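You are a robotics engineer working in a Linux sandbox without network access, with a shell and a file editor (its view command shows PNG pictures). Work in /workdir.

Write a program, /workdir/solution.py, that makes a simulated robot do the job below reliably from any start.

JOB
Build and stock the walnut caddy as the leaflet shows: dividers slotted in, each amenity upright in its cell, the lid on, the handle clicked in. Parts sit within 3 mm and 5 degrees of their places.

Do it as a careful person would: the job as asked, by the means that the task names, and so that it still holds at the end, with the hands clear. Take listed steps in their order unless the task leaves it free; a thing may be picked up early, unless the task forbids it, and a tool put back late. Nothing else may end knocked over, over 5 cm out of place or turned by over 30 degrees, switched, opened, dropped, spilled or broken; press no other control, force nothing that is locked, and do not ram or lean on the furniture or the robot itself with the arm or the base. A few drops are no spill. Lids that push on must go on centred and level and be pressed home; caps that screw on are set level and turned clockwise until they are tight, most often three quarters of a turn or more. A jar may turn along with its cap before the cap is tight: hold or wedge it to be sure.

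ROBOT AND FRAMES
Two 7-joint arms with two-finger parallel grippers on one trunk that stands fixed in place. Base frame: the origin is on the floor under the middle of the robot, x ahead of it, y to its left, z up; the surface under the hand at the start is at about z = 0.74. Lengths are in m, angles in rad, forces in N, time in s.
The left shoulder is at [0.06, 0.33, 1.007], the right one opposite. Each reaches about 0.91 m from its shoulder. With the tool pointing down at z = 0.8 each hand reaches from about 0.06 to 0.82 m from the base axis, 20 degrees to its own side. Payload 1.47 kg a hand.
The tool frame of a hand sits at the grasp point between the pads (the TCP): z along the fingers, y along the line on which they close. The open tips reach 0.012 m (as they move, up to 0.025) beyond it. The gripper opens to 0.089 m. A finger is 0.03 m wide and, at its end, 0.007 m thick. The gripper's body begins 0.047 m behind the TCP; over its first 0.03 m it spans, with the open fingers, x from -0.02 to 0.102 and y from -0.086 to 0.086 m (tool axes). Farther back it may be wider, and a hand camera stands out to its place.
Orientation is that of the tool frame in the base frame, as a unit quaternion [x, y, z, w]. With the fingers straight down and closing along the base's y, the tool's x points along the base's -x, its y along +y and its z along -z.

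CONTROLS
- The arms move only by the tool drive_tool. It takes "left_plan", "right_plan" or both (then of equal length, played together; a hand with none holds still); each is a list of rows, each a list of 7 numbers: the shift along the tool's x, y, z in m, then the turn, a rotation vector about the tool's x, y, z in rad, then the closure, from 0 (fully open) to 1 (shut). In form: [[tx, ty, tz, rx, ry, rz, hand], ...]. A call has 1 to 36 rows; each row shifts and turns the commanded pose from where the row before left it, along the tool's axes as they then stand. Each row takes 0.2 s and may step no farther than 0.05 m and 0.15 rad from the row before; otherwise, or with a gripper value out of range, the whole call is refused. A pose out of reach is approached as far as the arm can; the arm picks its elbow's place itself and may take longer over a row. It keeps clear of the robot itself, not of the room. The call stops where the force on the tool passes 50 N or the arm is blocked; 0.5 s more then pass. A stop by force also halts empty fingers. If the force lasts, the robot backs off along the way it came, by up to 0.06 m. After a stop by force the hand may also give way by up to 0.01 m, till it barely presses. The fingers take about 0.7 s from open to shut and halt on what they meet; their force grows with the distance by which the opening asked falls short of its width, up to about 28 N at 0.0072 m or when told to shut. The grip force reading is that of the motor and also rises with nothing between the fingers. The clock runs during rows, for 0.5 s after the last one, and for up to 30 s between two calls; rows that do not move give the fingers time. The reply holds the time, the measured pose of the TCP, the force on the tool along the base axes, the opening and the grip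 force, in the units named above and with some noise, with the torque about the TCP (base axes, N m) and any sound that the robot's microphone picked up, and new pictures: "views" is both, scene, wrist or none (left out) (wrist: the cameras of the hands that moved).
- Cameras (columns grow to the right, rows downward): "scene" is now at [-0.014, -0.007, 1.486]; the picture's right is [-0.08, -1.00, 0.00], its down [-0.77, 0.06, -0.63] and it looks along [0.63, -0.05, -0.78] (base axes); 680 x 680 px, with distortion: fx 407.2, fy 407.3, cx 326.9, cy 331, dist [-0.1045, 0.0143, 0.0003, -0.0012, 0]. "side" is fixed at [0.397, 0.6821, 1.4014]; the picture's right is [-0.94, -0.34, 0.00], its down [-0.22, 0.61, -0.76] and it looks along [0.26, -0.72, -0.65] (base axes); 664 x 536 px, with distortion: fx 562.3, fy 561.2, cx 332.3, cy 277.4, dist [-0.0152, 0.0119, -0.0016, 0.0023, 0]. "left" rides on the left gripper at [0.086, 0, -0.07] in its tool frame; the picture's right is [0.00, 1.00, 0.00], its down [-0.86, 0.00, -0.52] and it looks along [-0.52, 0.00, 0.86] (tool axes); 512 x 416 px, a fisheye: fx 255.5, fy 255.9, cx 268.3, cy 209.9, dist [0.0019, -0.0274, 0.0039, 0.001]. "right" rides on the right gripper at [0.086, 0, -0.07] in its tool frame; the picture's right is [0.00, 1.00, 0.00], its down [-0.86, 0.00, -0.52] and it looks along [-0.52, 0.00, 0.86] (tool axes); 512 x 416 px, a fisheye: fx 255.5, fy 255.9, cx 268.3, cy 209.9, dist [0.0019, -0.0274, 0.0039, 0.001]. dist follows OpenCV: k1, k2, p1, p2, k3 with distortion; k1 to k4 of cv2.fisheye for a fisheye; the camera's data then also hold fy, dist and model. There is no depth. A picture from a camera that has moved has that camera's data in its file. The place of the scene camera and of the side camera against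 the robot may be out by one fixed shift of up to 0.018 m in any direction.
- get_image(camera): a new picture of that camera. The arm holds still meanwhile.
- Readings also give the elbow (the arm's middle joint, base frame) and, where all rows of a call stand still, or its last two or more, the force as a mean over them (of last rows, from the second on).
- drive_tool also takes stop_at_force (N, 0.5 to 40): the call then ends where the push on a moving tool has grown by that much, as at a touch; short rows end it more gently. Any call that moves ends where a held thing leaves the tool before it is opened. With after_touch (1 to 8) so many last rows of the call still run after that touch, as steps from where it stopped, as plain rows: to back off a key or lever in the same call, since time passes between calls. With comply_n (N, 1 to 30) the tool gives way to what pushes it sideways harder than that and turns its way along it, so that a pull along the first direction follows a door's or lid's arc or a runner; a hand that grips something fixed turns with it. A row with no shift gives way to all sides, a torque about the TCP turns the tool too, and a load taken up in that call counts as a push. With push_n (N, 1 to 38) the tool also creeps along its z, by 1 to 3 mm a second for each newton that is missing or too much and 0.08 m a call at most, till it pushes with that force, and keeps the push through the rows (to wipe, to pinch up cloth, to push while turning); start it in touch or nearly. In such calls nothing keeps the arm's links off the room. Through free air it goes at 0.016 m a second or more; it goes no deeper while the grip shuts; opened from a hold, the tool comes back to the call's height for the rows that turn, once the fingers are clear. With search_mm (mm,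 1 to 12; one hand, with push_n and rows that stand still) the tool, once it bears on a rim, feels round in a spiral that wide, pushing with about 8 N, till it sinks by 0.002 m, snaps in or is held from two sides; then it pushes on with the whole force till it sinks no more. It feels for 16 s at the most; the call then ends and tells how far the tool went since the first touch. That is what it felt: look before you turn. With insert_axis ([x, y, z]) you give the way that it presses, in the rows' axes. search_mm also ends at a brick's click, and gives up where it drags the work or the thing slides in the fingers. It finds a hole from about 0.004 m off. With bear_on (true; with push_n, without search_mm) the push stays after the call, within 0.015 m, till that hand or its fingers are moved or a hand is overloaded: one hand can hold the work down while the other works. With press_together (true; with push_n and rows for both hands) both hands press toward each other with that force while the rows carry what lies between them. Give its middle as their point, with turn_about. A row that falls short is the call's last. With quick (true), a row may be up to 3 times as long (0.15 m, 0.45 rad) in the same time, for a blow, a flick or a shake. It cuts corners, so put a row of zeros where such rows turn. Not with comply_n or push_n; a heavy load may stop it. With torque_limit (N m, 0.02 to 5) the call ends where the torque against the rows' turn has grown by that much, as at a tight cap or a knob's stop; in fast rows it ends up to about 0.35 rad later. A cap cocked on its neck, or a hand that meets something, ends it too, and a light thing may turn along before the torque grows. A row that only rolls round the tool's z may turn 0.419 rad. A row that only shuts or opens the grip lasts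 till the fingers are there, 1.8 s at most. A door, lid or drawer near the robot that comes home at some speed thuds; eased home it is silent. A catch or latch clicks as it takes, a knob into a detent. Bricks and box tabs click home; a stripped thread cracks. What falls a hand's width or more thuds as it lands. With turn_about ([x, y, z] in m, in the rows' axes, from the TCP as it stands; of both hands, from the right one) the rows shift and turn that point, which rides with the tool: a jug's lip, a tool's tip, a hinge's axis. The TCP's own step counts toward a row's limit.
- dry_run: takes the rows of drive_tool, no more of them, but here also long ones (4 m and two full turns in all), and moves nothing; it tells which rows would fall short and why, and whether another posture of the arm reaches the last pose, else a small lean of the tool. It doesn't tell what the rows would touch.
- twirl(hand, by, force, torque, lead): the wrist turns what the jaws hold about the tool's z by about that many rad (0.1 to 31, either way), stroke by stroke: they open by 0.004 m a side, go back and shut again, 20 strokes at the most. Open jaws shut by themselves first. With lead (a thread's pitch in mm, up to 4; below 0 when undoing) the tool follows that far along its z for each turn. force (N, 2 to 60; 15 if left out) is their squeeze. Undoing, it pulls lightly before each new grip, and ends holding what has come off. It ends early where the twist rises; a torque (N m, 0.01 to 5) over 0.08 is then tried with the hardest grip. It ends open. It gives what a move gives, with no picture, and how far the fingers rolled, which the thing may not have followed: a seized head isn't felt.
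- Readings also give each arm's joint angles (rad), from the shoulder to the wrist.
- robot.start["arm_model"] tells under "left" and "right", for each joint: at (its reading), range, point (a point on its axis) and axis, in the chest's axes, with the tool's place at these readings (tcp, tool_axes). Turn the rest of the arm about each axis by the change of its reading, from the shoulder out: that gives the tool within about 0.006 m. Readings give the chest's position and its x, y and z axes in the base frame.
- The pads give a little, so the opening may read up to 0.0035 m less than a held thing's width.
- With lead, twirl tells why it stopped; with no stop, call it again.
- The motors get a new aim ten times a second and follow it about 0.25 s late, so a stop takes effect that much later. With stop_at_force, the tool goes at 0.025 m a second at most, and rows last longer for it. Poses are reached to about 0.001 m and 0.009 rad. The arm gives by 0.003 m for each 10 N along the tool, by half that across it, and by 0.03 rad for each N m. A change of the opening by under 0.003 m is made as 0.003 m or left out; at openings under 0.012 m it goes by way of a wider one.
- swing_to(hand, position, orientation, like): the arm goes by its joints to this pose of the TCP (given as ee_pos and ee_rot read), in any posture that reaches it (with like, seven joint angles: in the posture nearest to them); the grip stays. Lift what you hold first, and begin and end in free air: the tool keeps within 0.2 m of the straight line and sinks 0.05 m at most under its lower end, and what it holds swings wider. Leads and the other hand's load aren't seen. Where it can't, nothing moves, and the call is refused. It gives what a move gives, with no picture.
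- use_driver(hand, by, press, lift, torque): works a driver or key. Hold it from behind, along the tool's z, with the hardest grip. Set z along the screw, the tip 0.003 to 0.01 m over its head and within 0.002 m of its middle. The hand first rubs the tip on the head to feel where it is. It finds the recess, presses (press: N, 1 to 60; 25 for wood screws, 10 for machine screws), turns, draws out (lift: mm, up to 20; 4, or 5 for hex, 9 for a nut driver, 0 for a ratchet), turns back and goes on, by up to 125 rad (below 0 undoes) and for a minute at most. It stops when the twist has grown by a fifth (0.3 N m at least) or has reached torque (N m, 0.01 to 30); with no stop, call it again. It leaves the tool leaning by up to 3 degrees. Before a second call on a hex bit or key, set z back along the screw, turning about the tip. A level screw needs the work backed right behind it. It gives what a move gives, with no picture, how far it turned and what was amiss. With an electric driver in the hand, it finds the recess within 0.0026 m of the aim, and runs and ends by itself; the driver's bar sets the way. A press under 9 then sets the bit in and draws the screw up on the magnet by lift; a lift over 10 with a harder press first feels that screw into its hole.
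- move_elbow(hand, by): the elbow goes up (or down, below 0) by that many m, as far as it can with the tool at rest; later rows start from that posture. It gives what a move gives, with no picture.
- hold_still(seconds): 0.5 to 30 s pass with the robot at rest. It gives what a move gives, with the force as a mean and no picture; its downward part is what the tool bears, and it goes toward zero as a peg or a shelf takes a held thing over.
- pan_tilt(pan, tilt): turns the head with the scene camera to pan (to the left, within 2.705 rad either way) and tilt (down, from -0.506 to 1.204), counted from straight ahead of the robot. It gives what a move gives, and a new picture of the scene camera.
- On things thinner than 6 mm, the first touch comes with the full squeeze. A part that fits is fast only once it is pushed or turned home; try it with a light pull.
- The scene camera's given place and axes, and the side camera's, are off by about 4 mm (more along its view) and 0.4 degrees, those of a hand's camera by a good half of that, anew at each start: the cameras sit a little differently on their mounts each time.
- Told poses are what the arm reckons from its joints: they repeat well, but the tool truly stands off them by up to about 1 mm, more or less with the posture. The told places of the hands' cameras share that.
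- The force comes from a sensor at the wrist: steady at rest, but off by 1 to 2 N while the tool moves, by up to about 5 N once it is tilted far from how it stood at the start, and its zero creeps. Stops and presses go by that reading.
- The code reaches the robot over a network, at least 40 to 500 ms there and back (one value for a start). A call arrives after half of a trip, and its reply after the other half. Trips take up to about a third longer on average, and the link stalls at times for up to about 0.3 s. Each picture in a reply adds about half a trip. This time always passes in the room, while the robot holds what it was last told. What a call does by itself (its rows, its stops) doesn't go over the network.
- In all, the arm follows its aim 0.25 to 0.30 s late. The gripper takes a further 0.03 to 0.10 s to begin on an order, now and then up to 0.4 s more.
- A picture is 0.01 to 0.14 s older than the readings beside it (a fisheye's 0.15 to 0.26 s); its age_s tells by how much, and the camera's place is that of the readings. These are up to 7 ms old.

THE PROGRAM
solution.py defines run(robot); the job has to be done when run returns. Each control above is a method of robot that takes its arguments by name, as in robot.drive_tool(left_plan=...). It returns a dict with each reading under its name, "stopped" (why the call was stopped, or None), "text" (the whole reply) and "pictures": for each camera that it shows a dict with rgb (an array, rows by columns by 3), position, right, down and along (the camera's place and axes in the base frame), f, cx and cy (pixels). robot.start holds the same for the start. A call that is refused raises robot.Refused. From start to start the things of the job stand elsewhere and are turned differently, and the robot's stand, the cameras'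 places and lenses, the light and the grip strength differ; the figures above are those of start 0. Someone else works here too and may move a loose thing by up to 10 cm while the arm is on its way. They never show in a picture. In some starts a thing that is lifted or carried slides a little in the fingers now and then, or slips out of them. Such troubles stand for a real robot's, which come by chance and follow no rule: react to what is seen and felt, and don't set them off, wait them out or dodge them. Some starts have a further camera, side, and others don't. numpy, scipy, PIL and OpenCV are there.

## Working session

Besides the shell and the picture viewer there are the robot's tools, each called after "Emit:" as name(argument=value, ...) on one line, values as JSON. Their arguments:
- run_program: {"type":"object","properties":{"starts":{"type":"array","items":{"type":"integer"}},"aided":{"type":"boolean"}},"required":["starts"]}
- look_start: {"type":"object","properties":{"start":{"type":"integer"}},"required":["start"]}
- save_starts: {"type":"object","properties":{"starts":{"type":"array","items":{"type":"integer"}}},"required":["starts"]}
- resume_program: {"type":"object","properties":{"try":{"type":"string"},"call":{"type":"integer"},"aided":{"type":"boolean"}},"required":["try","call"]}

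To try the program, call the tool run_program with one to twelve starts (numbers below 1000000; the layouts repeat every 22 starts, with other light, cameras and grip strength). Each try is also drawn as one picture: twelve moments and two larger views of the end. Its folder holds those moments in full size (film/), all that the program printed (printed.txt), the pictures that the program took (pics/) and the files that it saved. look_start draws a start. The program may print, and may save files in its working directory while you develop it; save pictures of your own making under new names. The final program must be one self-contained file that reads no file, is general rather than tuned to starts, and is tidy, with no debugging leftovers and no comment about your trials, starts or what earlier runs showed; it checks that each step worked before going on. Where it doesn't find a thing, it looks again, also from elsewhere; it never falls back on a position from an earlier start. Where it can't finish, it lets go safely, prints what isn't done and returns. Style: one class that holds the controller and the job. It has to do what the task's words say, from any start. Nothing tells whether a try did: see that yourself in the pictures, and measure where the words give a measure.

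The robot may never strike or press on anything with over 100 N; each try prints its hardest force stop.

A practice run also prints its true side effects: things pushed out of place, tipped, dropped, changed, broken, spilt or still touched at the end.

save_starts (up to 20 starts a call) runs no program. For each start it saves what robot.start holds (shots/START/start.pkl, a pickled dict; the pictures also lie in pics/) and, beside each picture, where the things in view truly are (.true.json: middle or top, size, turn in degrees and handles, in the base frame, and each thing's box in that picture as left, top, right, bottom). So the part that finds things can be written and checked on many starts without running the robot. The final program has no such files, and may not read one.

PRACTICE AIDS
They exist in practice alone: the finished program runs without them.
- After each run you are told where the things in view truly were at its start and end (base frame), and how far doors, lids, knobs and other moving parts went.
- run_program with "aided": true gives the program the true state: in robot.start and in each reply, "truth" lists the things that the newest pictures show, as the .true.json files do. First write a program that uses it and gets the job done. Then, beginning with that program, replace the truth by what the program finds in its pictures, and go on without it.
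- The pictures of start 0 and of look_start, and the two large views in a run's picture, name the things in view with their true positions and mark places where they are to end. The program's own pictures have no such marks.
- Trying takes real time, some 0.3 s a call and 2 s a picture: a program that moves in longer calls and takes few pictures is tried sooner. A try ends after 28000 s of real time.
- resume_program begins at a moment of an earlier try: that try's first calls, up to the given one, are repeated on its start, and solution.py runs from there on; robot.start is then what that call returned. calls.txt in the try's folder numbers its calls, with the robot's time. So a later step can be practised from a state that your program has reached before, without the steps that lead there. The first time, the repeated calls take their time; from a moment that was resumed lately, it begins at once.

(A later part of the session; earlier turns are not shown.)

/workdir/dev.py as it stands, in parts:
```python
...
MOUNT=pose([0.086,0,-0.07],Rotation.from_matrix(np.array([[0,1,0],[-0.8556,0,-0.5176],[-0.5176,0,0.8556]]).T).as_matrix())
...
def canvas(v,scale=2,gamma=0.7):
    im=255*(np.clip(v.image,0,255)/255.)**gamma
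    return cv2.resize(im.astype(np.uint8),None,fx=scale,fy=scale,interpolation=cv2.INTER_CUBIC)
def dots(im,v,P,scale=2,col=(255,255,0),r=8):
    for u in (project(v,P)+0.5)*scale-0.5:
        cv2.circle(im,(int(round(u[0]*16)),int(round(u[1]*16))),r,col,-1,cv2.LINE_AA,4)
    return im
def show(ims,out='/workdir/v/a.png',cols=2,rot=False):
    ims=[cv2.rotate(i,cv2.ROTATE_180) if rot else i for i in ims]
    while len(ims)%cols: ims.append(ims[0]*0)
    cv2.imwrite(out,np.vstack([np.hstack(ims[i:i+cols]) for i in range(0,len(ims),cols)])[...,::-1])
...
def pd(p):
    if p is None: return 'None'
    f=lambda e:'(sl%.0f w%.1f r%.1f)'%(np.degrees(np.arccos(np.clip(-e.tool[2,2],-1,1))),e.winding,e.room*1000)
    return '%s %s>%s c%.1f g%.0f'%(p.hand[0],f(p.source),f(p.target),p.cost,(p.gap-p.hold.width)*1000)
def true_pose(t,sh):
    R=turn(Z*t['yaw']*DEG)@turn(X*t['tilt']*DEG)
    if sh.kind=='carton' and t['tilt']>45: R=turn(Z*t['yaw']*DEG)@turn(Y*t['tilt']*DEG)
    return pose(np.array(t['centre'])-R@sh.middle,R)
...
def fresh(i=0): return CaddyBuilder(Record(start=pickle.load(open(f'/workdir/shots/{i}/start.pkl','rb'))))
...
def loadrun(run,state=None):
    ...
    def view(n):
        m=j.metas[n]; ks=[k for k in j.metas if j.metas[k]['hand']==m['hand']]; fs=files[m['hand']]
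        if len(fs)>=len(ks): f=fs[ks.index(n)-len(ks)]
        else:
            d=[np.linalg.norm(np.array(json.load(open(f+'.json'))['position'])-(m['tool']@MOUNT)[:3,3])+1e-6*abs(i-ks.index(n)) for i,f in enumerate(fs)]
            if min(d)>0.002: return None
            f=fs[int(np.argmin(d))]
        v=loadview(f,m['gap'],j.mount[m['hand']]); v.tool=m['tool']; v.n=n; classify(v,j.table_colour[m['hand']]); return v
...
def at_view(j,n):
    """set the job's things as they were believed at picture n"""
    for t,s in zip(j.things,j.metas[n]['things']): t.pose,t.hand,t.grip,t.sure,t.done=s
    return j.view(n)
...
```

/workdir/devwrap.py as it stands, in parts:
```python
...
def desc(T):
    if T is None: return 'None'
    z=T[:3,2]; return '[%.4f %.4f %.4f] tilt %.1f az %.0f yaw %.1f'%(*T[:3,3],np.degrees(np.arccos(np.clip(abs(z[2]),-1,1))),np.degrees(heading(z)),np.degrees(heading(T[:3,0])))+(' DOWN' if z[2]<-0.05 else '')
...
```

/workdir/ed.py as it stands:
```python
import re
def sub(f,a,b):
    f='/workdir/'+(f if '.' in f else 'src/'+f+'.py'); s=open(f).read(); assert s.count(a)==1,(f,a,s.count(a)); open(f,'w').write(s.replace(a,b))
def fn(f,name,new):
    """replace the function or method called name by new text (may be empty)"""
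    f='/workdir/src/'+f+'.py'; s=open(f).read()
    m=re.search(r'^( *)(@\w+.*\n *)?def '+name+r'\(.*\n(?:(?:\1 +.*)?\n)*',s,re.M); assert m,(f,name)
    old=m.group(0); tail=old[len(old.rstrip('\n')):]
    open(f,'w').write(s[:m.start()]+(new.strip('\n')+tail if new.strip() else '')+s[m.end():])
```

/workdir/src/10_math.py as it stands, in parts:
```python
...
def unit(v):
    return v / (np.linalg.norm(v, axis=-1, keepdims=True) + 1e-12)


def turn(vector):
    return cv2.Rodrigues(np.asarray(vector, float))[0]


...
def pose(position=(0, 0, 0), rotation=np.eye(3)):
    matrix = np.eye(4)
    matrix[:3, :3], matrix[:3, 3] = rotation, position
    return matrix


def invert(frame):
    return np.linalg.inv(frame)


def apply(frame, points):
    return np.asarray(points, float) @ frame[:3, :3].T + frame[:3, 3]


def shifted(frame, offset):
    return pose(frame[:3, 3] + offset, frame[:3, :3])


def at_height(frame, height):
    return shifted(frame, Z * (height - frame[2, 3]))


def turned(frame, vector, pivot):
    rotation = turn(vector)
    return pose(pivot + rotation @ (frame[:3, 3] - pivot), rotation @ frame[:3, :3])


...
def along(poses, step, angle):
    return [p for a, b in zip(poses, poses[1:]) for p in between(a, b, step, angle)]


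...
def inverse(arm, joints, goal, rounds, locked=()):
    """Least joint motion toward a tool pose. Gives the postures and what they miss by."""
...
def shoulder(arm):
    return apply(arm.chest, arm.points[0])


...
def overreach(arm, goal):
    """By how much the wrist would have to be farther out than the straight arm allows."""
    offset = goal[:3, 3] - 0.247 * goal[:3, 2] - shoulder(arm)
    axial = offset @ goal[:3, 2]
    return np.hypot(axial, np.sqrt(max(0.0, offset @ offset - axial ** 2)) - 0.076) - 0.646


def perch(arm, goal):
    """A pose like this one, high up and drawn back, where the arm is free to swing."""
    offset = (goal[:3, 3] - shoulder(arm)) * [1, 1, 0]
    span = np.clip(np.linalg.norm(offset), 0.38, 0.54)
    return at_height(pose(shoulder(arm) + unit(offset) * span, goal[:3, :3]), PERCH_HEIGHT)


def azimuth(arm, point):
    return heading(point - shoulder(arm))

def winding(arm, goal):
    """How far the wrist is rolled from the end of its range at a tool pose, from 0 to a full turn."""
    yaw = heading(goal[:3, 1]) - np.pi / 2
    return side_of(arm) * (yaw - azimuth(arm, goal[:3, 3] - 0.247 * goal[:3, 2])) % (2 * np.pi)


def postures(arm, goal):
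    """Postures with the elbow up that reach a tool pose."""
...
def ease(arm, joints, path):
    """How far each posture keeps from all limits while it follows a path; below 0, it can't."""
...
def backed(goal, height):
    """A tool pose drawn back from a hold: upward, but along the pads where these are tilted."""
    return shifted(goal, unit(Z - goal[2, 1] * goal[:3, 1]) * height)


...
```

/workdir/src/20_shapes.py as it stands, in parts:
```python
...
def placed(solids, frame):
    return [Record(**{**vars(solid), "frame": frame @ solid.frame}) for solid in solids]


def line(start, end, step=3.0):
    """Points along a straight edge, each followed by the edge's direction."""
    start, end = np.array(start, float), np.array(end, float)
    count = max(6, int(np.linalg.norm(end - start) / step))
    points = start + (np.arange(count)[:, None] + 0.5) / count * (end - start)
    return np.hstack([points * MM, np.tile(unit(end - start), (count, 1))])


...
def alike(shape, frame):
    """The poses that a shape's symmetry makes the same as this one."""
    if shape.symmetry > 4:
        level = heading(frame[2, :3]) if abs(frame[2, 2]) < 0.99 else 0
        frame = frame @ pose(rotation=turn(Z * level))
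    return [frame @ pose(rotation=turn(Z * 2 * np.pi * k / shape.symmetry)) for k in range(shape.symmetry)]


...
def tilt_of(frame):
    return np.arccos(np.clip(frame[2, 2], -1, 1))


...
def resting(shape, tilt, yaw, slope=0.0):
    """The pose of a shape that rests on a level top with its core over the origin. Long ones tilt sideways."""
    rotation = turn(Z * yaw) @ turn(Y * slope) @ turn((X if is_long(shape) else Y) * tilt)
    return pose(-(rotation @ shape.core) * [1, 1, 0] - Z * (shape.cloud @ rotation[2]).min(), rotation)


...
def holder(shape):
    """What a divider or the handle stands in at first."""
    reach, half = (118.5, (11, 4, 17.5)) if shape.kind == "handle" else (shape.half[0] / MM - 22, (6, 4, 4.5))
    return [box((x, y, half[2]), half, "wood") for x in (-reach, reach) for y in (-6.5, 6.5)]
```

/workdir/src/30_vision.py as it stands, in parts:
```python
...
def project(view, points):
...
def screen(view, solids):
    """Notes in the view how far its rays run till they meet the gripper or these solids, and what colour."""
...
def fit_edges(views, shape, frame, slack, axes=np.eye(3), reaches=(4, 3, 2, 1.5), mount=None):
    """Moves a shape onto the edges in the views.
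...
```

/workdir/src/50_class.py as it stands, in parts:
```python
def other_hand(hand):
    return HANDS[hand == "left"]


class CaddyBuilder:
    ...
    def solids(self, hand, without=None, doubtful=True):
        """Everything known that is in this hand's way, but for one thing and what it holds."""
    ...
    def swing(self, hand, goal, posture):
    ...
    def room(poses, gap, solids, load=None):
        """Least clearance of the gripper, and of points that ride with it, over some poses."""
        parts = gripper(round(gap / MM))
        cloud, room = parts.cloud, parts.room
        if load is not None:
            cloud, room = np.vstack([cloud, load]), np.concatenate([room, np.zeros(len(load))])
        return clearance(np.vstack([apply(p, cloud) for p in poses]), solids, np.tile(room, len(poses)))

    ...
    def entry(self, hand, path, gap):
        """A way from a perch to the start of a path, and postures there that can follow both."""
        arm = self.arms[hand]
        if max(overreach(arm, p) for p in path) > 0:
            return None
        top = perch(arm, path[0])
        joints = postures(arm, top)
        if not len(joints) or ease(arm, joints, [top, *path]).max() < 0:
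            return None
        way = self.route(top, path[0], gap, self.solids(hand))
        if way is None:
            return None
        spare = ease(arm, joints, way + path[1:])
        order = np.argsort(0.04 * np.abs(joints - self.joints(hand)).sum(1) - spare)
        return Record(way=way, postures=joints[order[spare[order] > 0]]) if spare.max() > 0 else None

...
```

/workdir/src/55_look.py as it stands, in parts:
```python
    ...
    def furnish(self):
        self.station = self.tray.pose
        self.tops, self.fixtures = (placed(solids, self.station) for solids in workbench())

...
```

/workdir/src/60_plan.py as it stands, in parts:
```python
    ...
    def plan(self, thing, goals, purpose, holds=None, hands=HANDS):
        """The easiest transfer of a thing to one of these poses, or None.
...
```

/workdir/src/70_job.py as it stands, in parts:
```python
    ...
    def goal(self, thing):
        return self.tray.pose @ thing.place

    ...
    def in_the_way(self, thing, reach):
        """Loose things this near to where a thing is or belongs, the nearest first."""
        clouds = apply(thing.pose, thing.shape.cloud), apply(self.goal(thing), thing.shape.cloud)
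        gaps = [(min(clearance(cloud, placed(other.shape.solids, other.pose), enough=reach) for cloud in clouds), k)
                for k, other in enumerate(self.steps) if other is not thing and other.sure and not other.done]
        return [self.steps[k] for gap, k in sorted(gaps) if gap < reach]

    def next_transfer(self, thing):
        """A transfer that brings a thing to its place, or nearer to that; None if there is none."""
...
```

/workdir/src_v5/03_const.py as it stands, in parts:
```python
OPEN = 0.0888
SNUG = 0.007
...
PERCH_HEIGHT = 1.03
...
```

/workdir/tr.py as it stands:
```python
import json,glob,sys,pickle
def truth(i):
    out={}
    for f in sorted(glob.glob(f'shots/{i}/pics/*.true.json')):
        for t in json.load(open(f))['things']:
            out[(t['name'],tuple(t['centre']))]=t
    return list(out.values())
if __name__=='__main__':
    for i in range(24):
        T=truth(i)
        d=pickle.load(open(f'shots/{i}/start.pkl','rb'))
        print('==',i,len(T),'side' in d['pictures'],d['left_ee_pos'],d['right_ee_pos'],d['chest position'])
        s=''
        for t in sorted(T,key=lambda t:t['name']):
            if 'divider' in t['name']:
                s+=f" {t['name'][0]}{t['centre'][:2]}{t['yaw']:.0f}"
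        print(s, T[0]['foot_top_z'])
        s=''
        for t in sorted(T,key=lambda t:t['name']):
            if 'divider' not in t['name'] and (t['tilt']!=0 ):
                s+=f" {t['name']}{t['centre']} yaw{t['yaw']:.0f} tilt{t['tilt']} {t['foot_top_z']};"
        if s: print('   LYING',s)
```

```bash
cd /workdir && cat > e1.py <<'EOF'
from ed import *
fn('10_math','perch','''
def perch(arm, goal):
    """A pose like this one, high up and drawn back and in, where the arm is free to swing."""
    offset = (goal[:3, 3] - shoulder(arm)) * [1, 1, 0]
    span = np.clip(np.linalg.norm(offset), 0.38, 0.54)
    top = at_height(pose(shoulder(arm) + unit(offset) * span, goal[:3, :3]), PERCH_HEIGHT)
    wrist = apply(top, -0.29 * Z)[1]
    return shifted(top, Y * (np.clip(wrist, -0.49, 0.49) - wrist))
''')
sub('50_class','''        if not len(joints) or ease(arm, joints, [top, *path]).max() < 0:
            return None
''','''        if not len(joints) or ease(arm, joints, [top, *path]).max() < 0 \\
                or self.room([top], OPEN, self.solids(hand)) < 0.027:
            return None
''')
EOF
python e1.py; cat plantest.py; ls shots/3 shots/3/pics; head -c 700 shots/3/pics/000_scene.true.json
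```

```text
from dev import *
from tr import truth
def scene(i,flip=False):
    st=pickle.load(open(f'shots/{i}/start.pkl','rb')); j=CaddyBuilder(Record(start=st)); T=truth(i)
    ld=min([t for t in T if t['name']=='long divider'],key=lambda t:t['centre'][0])['centre']; j.tray.pose=pose([ld[0]-0.122,ld[1]+0.02,0.752]); j.furnish()
    for t in sorted(T,key=lambda t:t['centre'][0]+t['centre'][1]):
        th=next(x for x in j.things if x.pose is None and t['name'].startswith(x.name)); F=true_pose(t)
        if t['tilt']>45:
            c=np.array(t['centre'])
            if (F[:3,2]@(c-j.tops[1].frame[:3,3])<0)!=flip: F=turned(F,Z*np.pi,c)
            F=shifted(F,Z*(0.74-apply(F,th.shape.cloud)[:,2].min()))
        th.pose=F
    j.handle.pose=pose(j.tray.pose[:3,3]+[0.197,0.18,0.008],turn(Z*np.pi/2))
    j.lid.pose=pose([j.tray.pose[0,3]-0.163,j.tray.pose[1,3]+0.22,0.74]); j.jar.pose=pose([j.tray.pose[0,3]-0.15,j.tray.pose[1,3]-0.195,0.74])
    for t in j.dividers+[j.handle]: j.fixtures+=placed(holder(t.shape),t.pose if t is not j.handle else shifted(t.pose,0*Z))
    return j
def pd(p):
    f=lambda e:'(sl%.0f w%.1f r%.1f)'%(np.degrees(np.arccos(-e.tool[2,2])),e.winding,e.room*1000)
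    return '%s %s>%s c%.1f g%.0f'%(p.hand[0],f(p.source),f(p.target),p.cost,(p.gap-p.hold.width)*1000)
if __name__=='__main__':
  for i in map(int,sys.argv[1:]):
    j=scene(i); print('== layout',i)
    for t in j.dividers+j.amenities+[j.lid,j.handle]:
        goal=j.jar.pose@pose(Z*0.039) if t is j.lid else j.tray.pose@t.place
        s='';t0=time.time()
        for k in range(4):
            p=j.plan(t,[goal]); direct=p is not None
            p=p or j.plan_detour(t)
            if p is None: s+=' FAIL'; break
            s+=' | '+pd(p); t.pose=p.target.frame
            if direct: break
        else: s+=' LOOP'
        t.pose=goal
        print('  %-14s %.1fs'%(t.name,time.time()-t0),s)
shots/3:
pics
start.pkl

shots/3/pics:
000_left.json
000_left.png
000_left.true.json
000_right.json
000_right.png
000_right.true.json
000_scene.json
000_scene.png
000_scene.true.json
000_side.json
000_side.png
000_side.true.json
{"time_s": 0.0, "things": [{"name": "long divider", "centre": [0.68, 0.035, 0.767], "size": [0.209, 0.004, 0.03], "yaw": -90.0, "tilt": 0, "foot_top_z": [0.752, 0.782], "box": [279, 247, 356, 256]}, {"name": "long divider", "centre": [0.718, 0.035, 0.767], "size": [0.209, 0.004, 0.03], "yaw": -90.0, "tilt": 0, "foot_top_z": [0.752, 0.782], "box": [281, 237, 354, 246]}, {"name": "short divider", "centre": [0.605, 0.345, 0.767], "size": [0.157, 0.004, 0.03], "yaw": 0.0, "tilt": 0, "foot_top_z": [0.752, 0.782], "box": [193, 247, 208, 299]}, {"name": "short divider", "centre": [0.605, 0.3, 0.767], "size": [0.157, 0.004, 0.03], "yaw": 0.0, "tilt": 0, "foot_top_z": [0.752, 0.782], "box": [210, 247
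```

```bash
cd /workdir && cat > plantest.py <<'EOF'
from dev import *
from tr import truth
import dev
dev.log=lambda *a:None
def scene(i,flip=False):
    j=fresh(i); T=truth(i)
    ld=min([t for t in T if t['name']=='long divider'],key=lambda t:t['centre'][0])['centre']; j.tray.pose=pose([ld[0]-0.122,ld[1]+0.02,0.752]); j.furnish(); j.tray.sure=True
    for t in sorted(T,key=lambda t:t['centre'][0]+t['centre'][1]):
        th=next(x for x in j.things if x.pose is None and t['name'].startswith(x.name)); F=true_pose(t,th.shape)
        if t['tilt']>45:
            c=np.array(t['centre'])
            if flip: F=turned(F,Z*np.pi,c)
            F=shifted(F,Z*(0.74-apply(F,th.shape.cloud)[:,2].min()))
        th.pose=F
    j.handle.pose=pose(j.tray.pose[:3,3]+[0.197,0.18,0.008],turn(Z*np.pi/2))
    j.lid.pose=pose([j.tray.pose[0,3]-0.163,j.tray.pose[1,3]+0.22,0.74]); j.jar.pose=pose([j.tray.pose[0,3]-0.15,j.tray.pose[1,3]-0.195,0.74])
    for t in j.things: t.sure=True
    for t in j.dividers+[j.handle]: j.fixtures+=placed(holder(t.shape),t.pose)
    return j
def chain(j,t,verbose=True):
    s='';t0=time.time(); ok=False
    for k in range(5):
        t.tries+=1
        p=j.next_transfer(t)
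        if p is None:
            s+=' NONE'; t.tries+=3; continue
        s+=' | %s%s '%(p.purpose,'' if p.thing is t else ':'+p.thing.name)+pd(p); p.thing.pose=p.target.frame
        if p.purpose=='relay':
            g=p.hand; rd=dict(j.reading); T=p.target.tool
            e=j.entry(g,p.path,p.gap); q=e.postures[:1]
            for goal in along(e.way+p.path[1:-1],0.05,0.2): q,_=inverse(j.arms[g],q,goal,6)
            j.reading.update({g+'_ee_pos':T[:3,3],g+'_ee_rot':Rotation.from_matrix(T[:3,:3]).as_quat(),g+'_joint angles':q[0],g+'_finger_gap':p.hold.width}); t.hand=g
            p=j.plan(t,[j.goal(t)],'home',hands=[other_hand(g)]); j.reading=rd; t.hand=None
            s+=' >> '+pd(p); ok=p is not None; break
        if p.hold.rough and t.shape.kind=='divider': t.pose=shifted(resting(t.shape,np.pi/2,np.pi/2),apply(t.pose,t.shape.core)*[1,1,0]+Z*0.74)
        if p.purpose=='home': ok=True; break
    if verbose or not ok or k: print('  %-14s %.1fs %s'%(t.name,time.time()-t0,'' if ok else 'FAIL'),s)
    return ok
if __name__=='__main__':
  for i in map(int,sys.argv[1:]):
   for flip in (0,1):
    j=scene(i,flip); print('== layout',i,flip)
    for t in j.steps:
        if not flip or tilt_of(t.pose)>1: chain(j,t,False)
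        t.pose=j.goal(t); t.done=True
EOF
(python plantest.py 1 2 3 5 6 7 8 10 12 > v/p1.txt 2>&1 &  python plantest.py 13 14 15 16 17 18 19 20 21 > v/p2.txt 2>&1; wait); cat v/p1.txt v/p2.txt | sed 's/ w[0-9.]*//g' | cut -c1-200
```

```text
== layout 1 0
  hand cream     1.3s FAIL  NONE NONE NONE NONE NONE
== layout 1 1
  mouth rinse    1.0s   | aside r (sl20 r3.9)>(sl20 r3.9) c1.5 g22 | home l (sl55 r3.7)>(sl35 r6.2) c2.9 g22
  bath foam      1.2s   | aside r (sl1 r6.7)>(sl0 r6.5) c0.6 g22 | home r (sl55 r3.7)>(sl35 r6.2) c3.2 g22
  hand cream     1.3s   NONE NONE | aside r (sl34 r-0.7)>(sl35 r3.8) c2.4 g7 | home l (sl55 r3.7)>(sl35 r4.5) c3.0 g22
== layout 2 0
  mouth rinse    1.0s   | aside r (sl19 r5.0)>(sl20 r3.9) c1.5 g22 | home l (sl55 r3.7)>(sl35 r6.2) c2.9 g22
== layout 2 1
  mouth rinse    2.2s   | aside r (sl46 r3.9)>(sl45 r23.3) c3.0 g22 | home l (sl0 r30.0)>(sl0 r30.0) c0.1 g22
== layout 3 0
  body butter    1.5s   | aside l (sl58 r6.7)>(sl30 r28.2) c2.5 g22 | home l (sl0 r30.0)>(sl0 r2.3) c0.1 g22
== layout 3 1
  body butter    1.5s   | aside r (sl33 r6.2)>(sl55 r11.7) c3.0 g22 | home l (sl0 r30.0)>(sl0 r2.3) c0.1 g22
== layout 5 0
== layout 5 1
  bath foam      1.0s   | aside r (sl1 r6.7)>(sl0 r6.5) c0.6 g22 | home r (sl55 r3.7)>(sl35 r6.2) c3.1 g22
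== layout 6 0
== layout 6 1
  hand cream     1.1s   | aside r (sl19 r5.0)>(sl20 r3.9) c1.5 g22 | home l (sl55 r3.7)>(sl35 r4.5) c3.0 g22
== layout 7 0
== layout 7 1
  mouth rinse    1.2s   | aside r (sl1 r6.7)>(sl0 r6.5) c0.8 g22 | home r (sl55 r3.7)>(sl35 r6.2) c3.1 g22
== layout 8 0
== layout 8 1
  hand cream     0.9s   | aside r (sl20 r3.9)>(sl20 r3.9) c1.6 g22 | home l (sl55 r3.7)>(sl35 r6.2) c2.9 g22
== layout 10 0
  mouth rinse    1.3s   | aside r (sl1 r6.7)>(sl0 r6.5) c0.6 g22 | home r (sl55 r3.7)>(sl35 r6.2) c3.1 g22
== layout 10 1
== layout 12 0
  bath foam      0.9s   | aside r (sl1 r6.7)>(sl0 r6.5) c0.6 g22 | home r (sl55 r3.7)>(sl35 r6.2) c3.2 g22
  hand cream     1.8s FAIL  | aside:shaving foam r (sl0 r28.0)>(sl0 r30.0) c0.1 g22 NONE NONE NONE NONE
  face scrub     1.6s   | aside r (sl33 r6.2)>(sl55 r11.7) c3.0 g22 | home l (sl0 r30.0)>(sl0 r5.8) c0.0 g22
== layout 12 1
  hand cream     2.2s FAIL  | aside:shaving foam r (sl0 r28.0)>(sl0 r30.0) c0.1 g22 NONE NONE NONE NONE
  face scrub     1.9s   | aside l (sl58 r6.7)>(sl30 r28.2) c2.6 g22 | home r (sl0 r30.0)>(sl0 r5.8) c0.1 g22
== layout 13 0
  face scrub     0.8s   | aside l (sl58 r6.7)>(sl30 r28.2) c2.4 g22 | home r (sl0 r30.0)>(sl0 r5.8) c0.1 g22
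== layout 13 1
  bath foam      1.0s   | aside r (sl1 r6.7)>(sl0 r6.5) c0.6 g22 | home r (sl55 r3.7)>(sl35 r6.2) c3.2 g22
  face scrub     0.6s   | aside r (sl58 r6.7)>(sl30 r28.2) c2.3 g22 | home l (sl0 r30.0)>(sl0 r5.8) c0.0 g22
== layout 14 0
  bath foam      0.9s   | aside r (sl1 r6.7)>(sl0 r6.5) c0.6 g22 | home r (sl55 r3.7)>(sl35 r6.2) c3.2 g22
  hand cream     0.8s   | aside r (sl40 r3.8)>(sl40 r3.8) c2.8 g7 | home l (sl55 r3.7)>(sl35 r6.2) c2.9 g22
== layout 14 1
  mouth rinse    1.7s   | aside r (sl1 r6.2)>(sl0 r6.5) c0.6 g7 | home r (sl55 r3.7)>(sl35 r6.2) c3.5 g22
  hand cream     0.7s   | aside r (sl45 r3.8)>(sl45 r23.3) c2.9 g7 | home l (sl0 r30.0)>(sl0 r12.7) c0.0 g22
== layout 15 0
  mouth rinse    0.8s   | aside r (sl19 r5.0)>(sl20 r3.9) c2.3 g22 | home l (sl55 r3.7)>(sl35 r6.2) c2.9 g22
== layout 15 1
  mouth rinse    1.5s   NONE NONE | aside r (sl36 r-1.4)>(sl55 r-0.7) c3.0 g7 | home l (sl0 r30.0)>(sl0 r30.0) c0.1 g22
== layout 16 0
  mouth rinse    1.0s   | aside r (sl20 r1.8)>(sl20 r3.9) c1.6 g7 | home l (sl55 r3.7)>(sl35 r6.2) c2.9 g22
  face scrub     1.4s   | aside r (sl18 r3.2)>(sl20 r6.2) c1.5 g7 | aside l (sl55 r5.9)>(sl35 r17.3) c2.9 g22 | home r (sl0 r30.0)>(sl0 r5.8) c0.1 g22
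== layout 16 1
  mouth rinse    1.0s   | aside r (sl20 r3.0)>(sl20 r3.9) c1.5 g7 | home l (sl55 r3.7)>(sl35 r6.2) c3.1 g22
  face scrub     1.6s   | aside l (sl58 r5.2)>(sl30 r28.2) c2.6 g7 | home r (sl0 r30.0)>(sl0 r5.8) c0.1 g22
== layout 17 0
  shoe sponge    1.4s   | aside r (sl20 r5.2)>(sl20 r5.2) c1.6 g22 | aside l (sl45 r5.0)>(sl45 r19.1) c2.9 g22 | home r (sl0 r30.0)>(sl0 r1.7) c0.2 g22
  body butter    1.4s   | aside l (sl58 r6.7)>(sl30 r28.2) c2.4 g22 | home l (sl0 r30.0)>(sl0 r2.3) c0.1 g22
== layout 17 1
  shoe sponge    1.1s   | aside r (sl45 r5.0)>(sl45 r19.1) c3.0 g22 | home l (sl0 r30.0)>(sl0 r1.7) c0.1 g22
  body butter    1.1s   | aside r (sl58 r6.7)>(sl30 r28.2) c2.3 g22 | home l (sl0 r30.0)>(sl0 r2.3) c0.1 g22
== layout 18 0
  mouth rinse    1.0s   | aside r (sl19 r5.0)>(sl20 r3.9) c1.5 g22 | home l (sl55 r3.7)>(sl35 r6.2) c2.9 g22
== layout 18 1
== layout 19 0
  hand cream     1.9s FAIL  | aside:shaving foam l (sl0 r23.9)>(sl0 r30.0) c0.1 g22 NONE NONE NONE NONE
  face scrub     1.0s   | aside l (sl58 r6.7)>(sl30 r28.2) c2.5 g22 | home r (sl0 r30.0)>(sl0 r5.8) c0.1 g22
== layout 19 1
  hand cream     1.9s FAIL  | aside:shaving foam l (sl0 r23.9)>(sl0 r30.0) c0.1 g22 NONE NONE NONE NONE
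  face scrub     1.3s   | aside r (sl33 r6.2)>(sl55 r11.7) c3.1 g22 | home r (sl0 r30.0)>(sl0 r5.8) c0.1 g22
== layout 20 0
  face scrub     1.1s   | aside l (sl58 r3.2)>(sl30 r28.2) c2.4 g7 | home l (sl0 r30.0)>(sl0 r5.8) c0.1 g22
== layout 20 1
  face scrub     0.9s   | aside r (sl58 r6.7)>(sl30 r28.2) c2.4 g22 | home l (sl0 r30.0)>(sl0 r5.8) c0.1 g22
== layout 21 0
  face scrub     2.5s   | aside r (sl43 r6.0)>(sl45 r4.0) c2.9 g22 | home l (sl0 r30.0)>(sl0 r5.8) c0.1 g22
== layout 21 1
  face scrub     0.9s   | aside r (sl58 r6.7)>(sl30 r28.2) c2.5 g22 | home r (sl0 r30.0)>(sl0 r5.8) c0.1 g22
```

```bash
cd /workdir && cat > t.py <<'EOF'
from plantest import *
for i,flip,name in ((1,0,'hand cream'),(1,1,'hand cream'),(12,0,'hand cream'),(12,1,'hand cream'),(19,0,'hand cream'),(15,1,'mouth rinse')):
    j=scene(i,flip); t=next(x for x in j.steps if x.name==name)
    for x in j.steps:
        if x is t: break
        x.pose=j.goal(x); x.done=True
    print(i,flip,desc(t.pose),'mid',apply(t.pose,t.shape.middle),'rel',apply(t.pose,t.shape.middle)-j.station[:3,3],'near',[o.name for o in j.in_the_way(t,0.08)])
    res=[]
    S=j.solids('right',t)
    for hi,h in enumerate(t.shape.holds):
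        for f in alike(t.shape,t.pose):
            g=f@h.tool
            if abs(g[2,1])>0.3 or -g[2,2]<0.5: continue
            o=overreach(j.arms['right'],backed(g,0.03)); w=winding(j.arms['right'],g)
            if o>0.02: continue
            rr=[j.room([backed(g,k) for k in (0,0.02,0.045)],h.width+SNUG,[s]) for s in S]
            res.append((round(min(rr)*1000,1),int(np.argmin(rr)),round(o*1000),hi,round(np.degrees(np.arccos(-g[2,2]))),round(w,1),round(g[2,1],2)))
    res.sort(reverse=True); print('   ',str(res[:6]).replace('np.float64',''))
EOF
python t.py; python - <<'EOF'
import cv2,numpy as np
ims=[]
for i in (1,12,19):
    im=cv2.imread(f'/workdir/shots/{i}/pics/000_scene.png'); ims.append(cv2.resize(im[130:330,230:560],None,fx=3,fy=3,interpolation=cv2.INTER_CUBIC))
cv2.imwrite('/workdir/v/a.png',np.vstack(ims))
EOF
```

```text
1 0 [0.8799 -0.3116 0.7579] tilt 91.0 az -177 yaw -87.0 mid [ 0.834  -0.314   0.7571] rel [ 0.276  -0.269   0.0051] near ['shaving foam']
    [((-2.8), 0, -83, 15, 39, (3.0), (-0.26)), ((-2.8), 0, -106, 13, 48, (3.0), (-0.26)), ((-2.9), 1, -83, 14, 39, (6.1), (0.26)), ((-3.2), 69, -119, 11, 57, (3.0), (-0.26)), ((-3.9), 2, -110, 13, 46, (3.1), (-0.0)), ((-5.0), 2, -87, 15, 36, (3.1), (-0.0))]
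1 1 [0.7881 -0.3164 0.7579] tilt 91.0 az 3 yaw 93.0 mid [ 0.834  -0.314   0.7571] rel [ 0.276  -0.269   0.0051] near ['shaving foam']
    [((-0.7), 2, -114, 26, 34, (3.1), (0.0)), ((-1.8), 0, -56, 24, 24, (3.0), (-0.26)), ((-1.9), 0, -109, 26, 37, (3.0), (-0.26)), ((-2.0), 0, -135, 28, 46, (3.0), (-0.26)), ((-3.0), 2, -104, 22, 41, (3.0), (-0.26)), ((-3.1), 69, -56, 25, 24, (6.2), (0.26))]
12 0 [0.7970 -0.2022 0.7579] tilt 91.0 az -1 yaw 89.0 mid [ 0.843  -0.203   0.7571] rel [ 0.285  -0.258   0.0051] near ['shaving foam', 'foot soak']
    [((-3.9), 2, -78, 26, 37, (3.5), (0.26)), ((-3.9), 2, -116, 28, 44, (3.4), (0.0)), ((-4.0), 3, -100, 26, 37, (3.3), (-0.26)), ((-4.0), 2, -92, 26, 34, (3.4), (0.0)), ((-4.0), 2, -105, 28, 46, (3.5), (0.26)), ((-4.0), 2, -123, 28, 46, (3.3), (-0.26))]
12 1 [0.8890 -0.2038 0.7579] tilt 91.0 az 179 yaw -91.0 mid [ 0.843  -0.203   0.7571] rel [ 0.285  -0.258   0.0051] near ['shaving foam', 'foot soak']
    [((-10.8), 3, -94, 13, 48, (3.3), (-0.26)), ((-10.8), 3, -104, 11, 57, (3.3), (-0.26)), ((-11.0), 3, -74, 15, 39, (3.3), (-0.26)), ((-11.0), 3, -74, 14, 39, (0.1), (0.26)), ((-11.4), 3, -26, 17, 26, (3.2), (-0.26)), ((-11.4), 3, -26, 16, 26, (0.1), (0.26))]
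19 0 [0.7980 -0.1660 0.7568] tilt 90.0 az -0 yaw 90.0 mid [ 0.844  -0.166   0.7568] rel [ 0.286  -0.271   0.0048] near ['shaving foam', 'foot soak']
    [((-2.8), 2, -36, 24, 20, (3.4), (0.0)), ((-2.8), 2, -80, 22, 40, (3.4), (0.0)), ((-2.8), 2, -86, 26, 35, (3.4), (0.0)), ((-2.8), 0, -48, 24, 25, (3.3), (-0.26)), ((-2.9), 0, -89, 22, 42, (3.3), (-0.26)), ((-2.9), 0, -96, 26, 38, (3.3), (-0.26))]
15 1 [0.9250 -0.2190 0.7579] tilt 91.0 az 180 yaw -90.0 mid [ 0.879  -0.219   0.7571] rel [ 0.271  -0.324   0.0051] near ['foot soak', 'hand cream']
    [((4.0), 0, 16, 17, 21, (3.3), (-0.0)), ((-1.4), 67, -34, 15, 36, (3.3), (-0.0)), ((-2.7), 0, 10, 17, 26, (3.2), (-0.26)), ((-2.8), 0, -39, 15, 39, (3.2), (-0.26)), ((-8.0), 67, -23, 15, 39, (3.4), (0.26)), ((-8.4), 77, -61, 13, 48, (3.2), (-0.26))]
```

View /workdir/v/a.png

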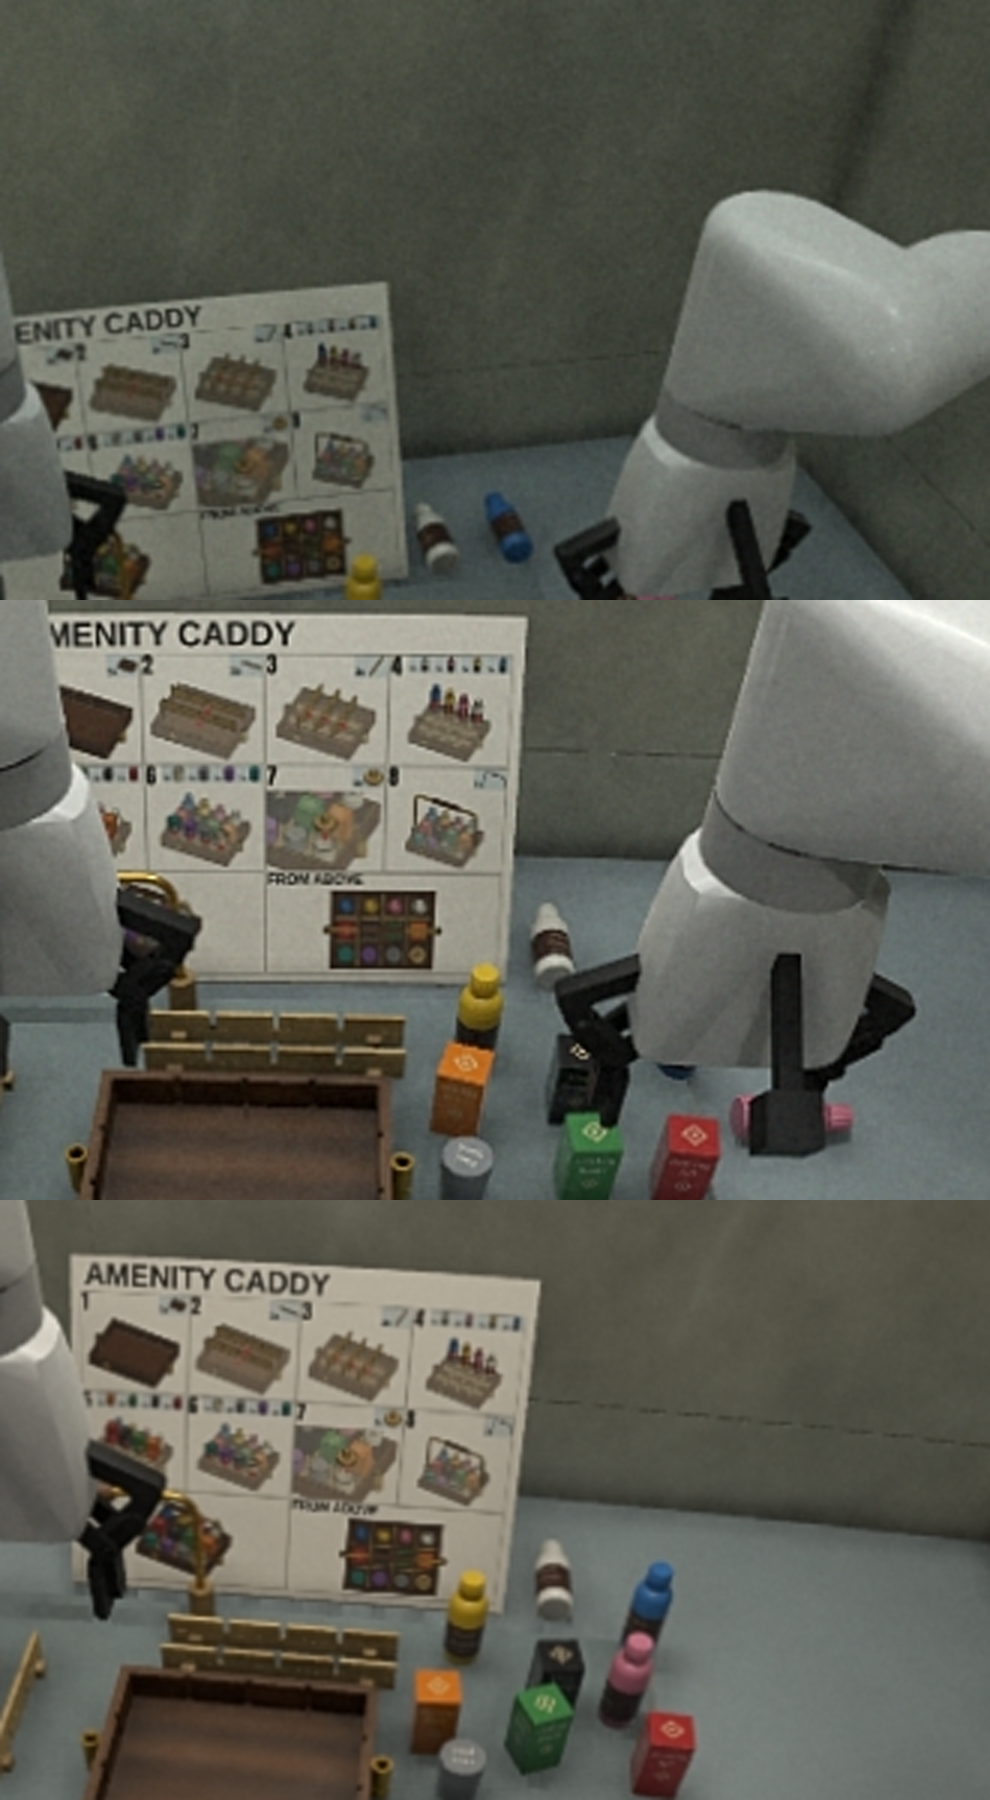

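```bash
cd /workdir && cat > t.py <<'EOF'
from dev import *
j=loadrun('019_start23'); t=j.amenities[3]; print(desc(t.pose),j.station[:3,3])
P=j.station[:3,3]+[0.25,-0.24,0.0]; c=[]
for n,m in j.metas.items():
    C=m['tool']@MOUNT; d=P-C[:3,3]
    if unit(d)@C[:3,2]>0.75: c.append((round(np.linalg.norm(d),2),n,tuple(np.round(C[:3,3],2))))
c.sort(); seen=set(); ims=[]
L=j.fixtures[0]
for d,n,p in c:
    if p in seen: continue
    seen.add(p); v=j.view(n); s=4; im=canvas(v,s)
    E=np.vstack([line((-4,-212,-153),(-4,-212,153),6),line((-4,-212,-153),(-4,212,-153),6)])[:,:3]
    dots(im,v,apply(L.frame,E),s,r=20,col=(255,0,255))
    u=project(v,P); ims.append(cv2.rotate(cv2.getRectSubPix(im,(500,500),(float(u[0]*s),float(u[1]*s))),cv2.ROTATE_180)); print(d,n,p)
    if len(ims)==6: break
show(ims,cols=3)
EOF
python t.py | sed 's/np.float64//g'
```

```text
[0.7881 -0.3137 0.7582] tilt 92.2 az -1 yaw 178.5 [ 0.558  -0.0453  0.7518]
0.19 250 ((0.68), (-0.25), (0.89))
0.22 184 ((0.88), (-0.4), (0.93))
0.24 252 ((0.7), (-0.15), (0.93))
0.31 214 ((0.64), (-0.16), (0.99))
0.35 230 ((0.68), (-0.6), (0.84))
0.37 56 ((0.68), (0.02), (0.92))
```

View /workdir/v/a.png

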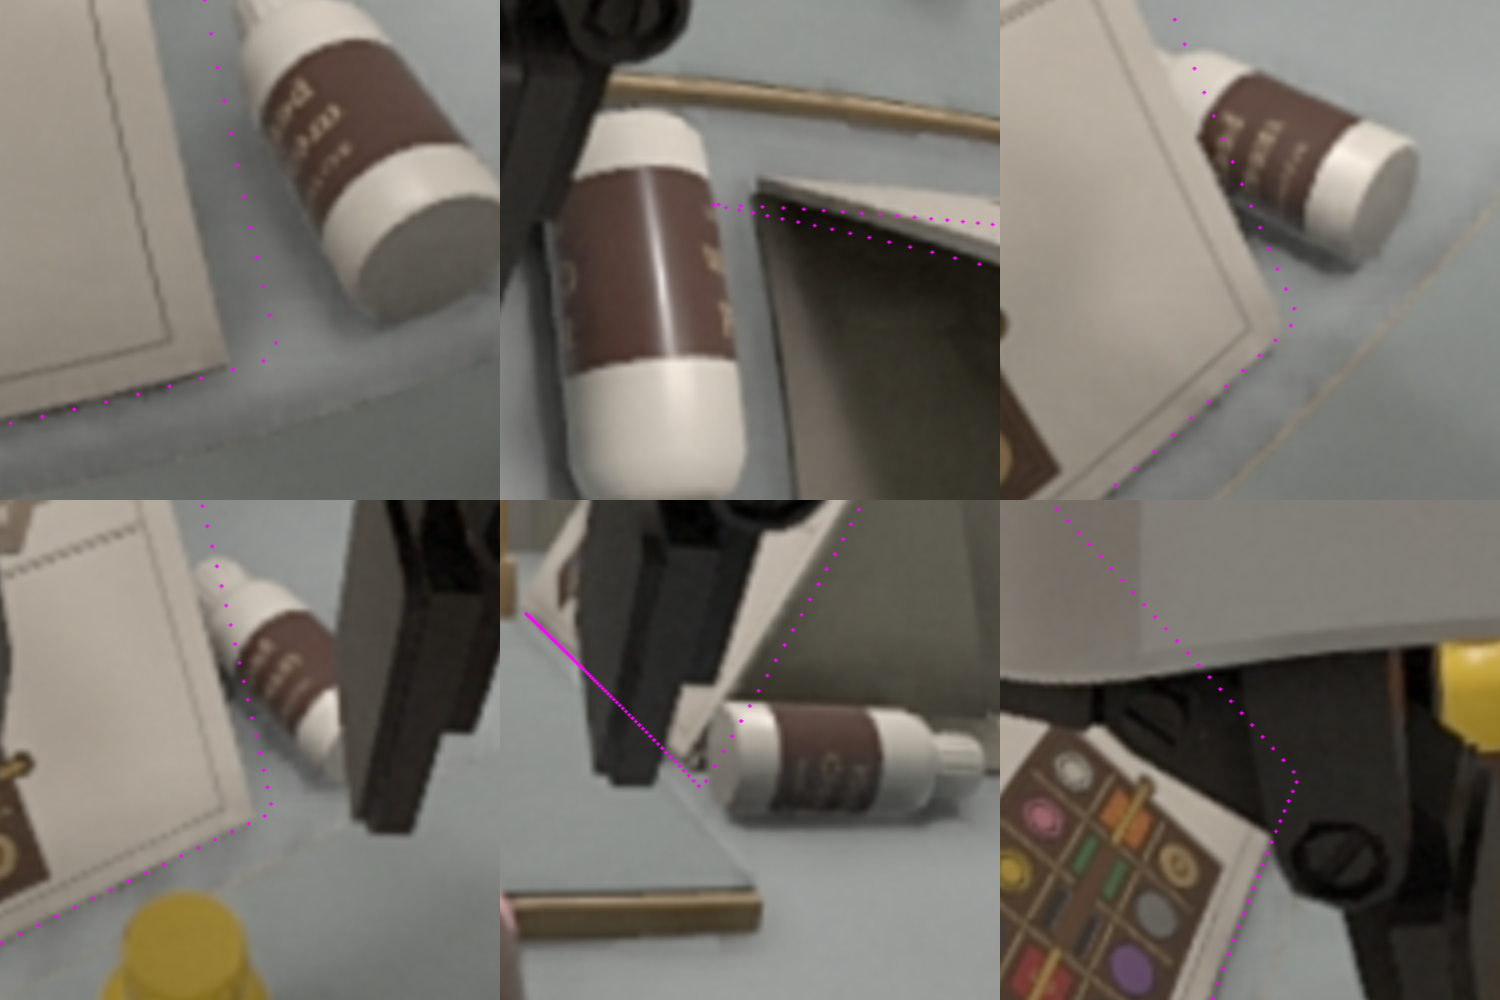

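```bash
cd /workdir && cat > t.py <<'EOF'
from dev import *
for run in ('019_start23','019_start35','019_start39','019_start36','019_start30'):
    j=loadrun(run,state=None); L=j.fixtures[0]; ks=[n for n in j.metas if n<56]
    V=[at_view(j,n) for n in ks]
    for v in V: screen(v,[])
    out=[]
    for name,y in (('right',-202),('left',202)):
        E=line((-4,y,-150),(-4,y,60),4); sh=Record(edges=E,solids=[],middle=E[:,:3].mean(0))
        F,sup,_=fit_edges(V,sh,L.frame,[0.004,0.01,1e-5,1e-5,0.02,1e-5],L.frame[:3,:3],reaches=(9,7,6,5,4,3,2,1.5))
        p=apply(invert(j.station),apply(F,E[[0,-1],:3]))*1000
        out.append((name,p.round(1).tolist(),round(sup,2)))
    print(run,out)
print(apply(invert(j.station),apply(L.frame,E[[0,-1],:3]))*1000)
EOF
python t.py | sed 's/np.float64//g'
```

```text
019_start23 [('right', [[231.0, -230.2, -7.2], [333.0, -230.2, 171.7]], (0.79)), ('left', [[231.2, 190.9, -7.3], [333.1, 190.9, 171.6]], (0.87))]
019_start35 [('right', [[236.0, -224.2, -9.8], [336.4, -224.2, 170.0]], (0.79)), ('left', [[236.1, 196.2, -9.9], [337.2, 196.2, 169.6]], (0.86))]
019_start39 [('right', [[234.0, -222.6, -8.9], [331.2, -222.6, 172.7]], (0.74)), ('left', [[238.0, 197.5, -10.8], [340.0, 197.5, 168.1]], (0.83))]
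019_start36 [('right', [[224.1, -211.9, -3.8], [321.9, -211.9, 177.5]], (0.29)), ('left', [[234.0, 177.0, -8.9], [329.2, 177.0, 173.7]], (0.16))]
019_start30 [('right', [[229.8, -230.5, -6.6], [331.1, -230.5, 172.7]], (0.85)), ('left', [[229.7, 189.4, -6.6], [331.7, 189.4, 172.4]], (0.89))]
[[236.2541 174.     -10.0359]
 [329.7587 174.     173.4772]]
```

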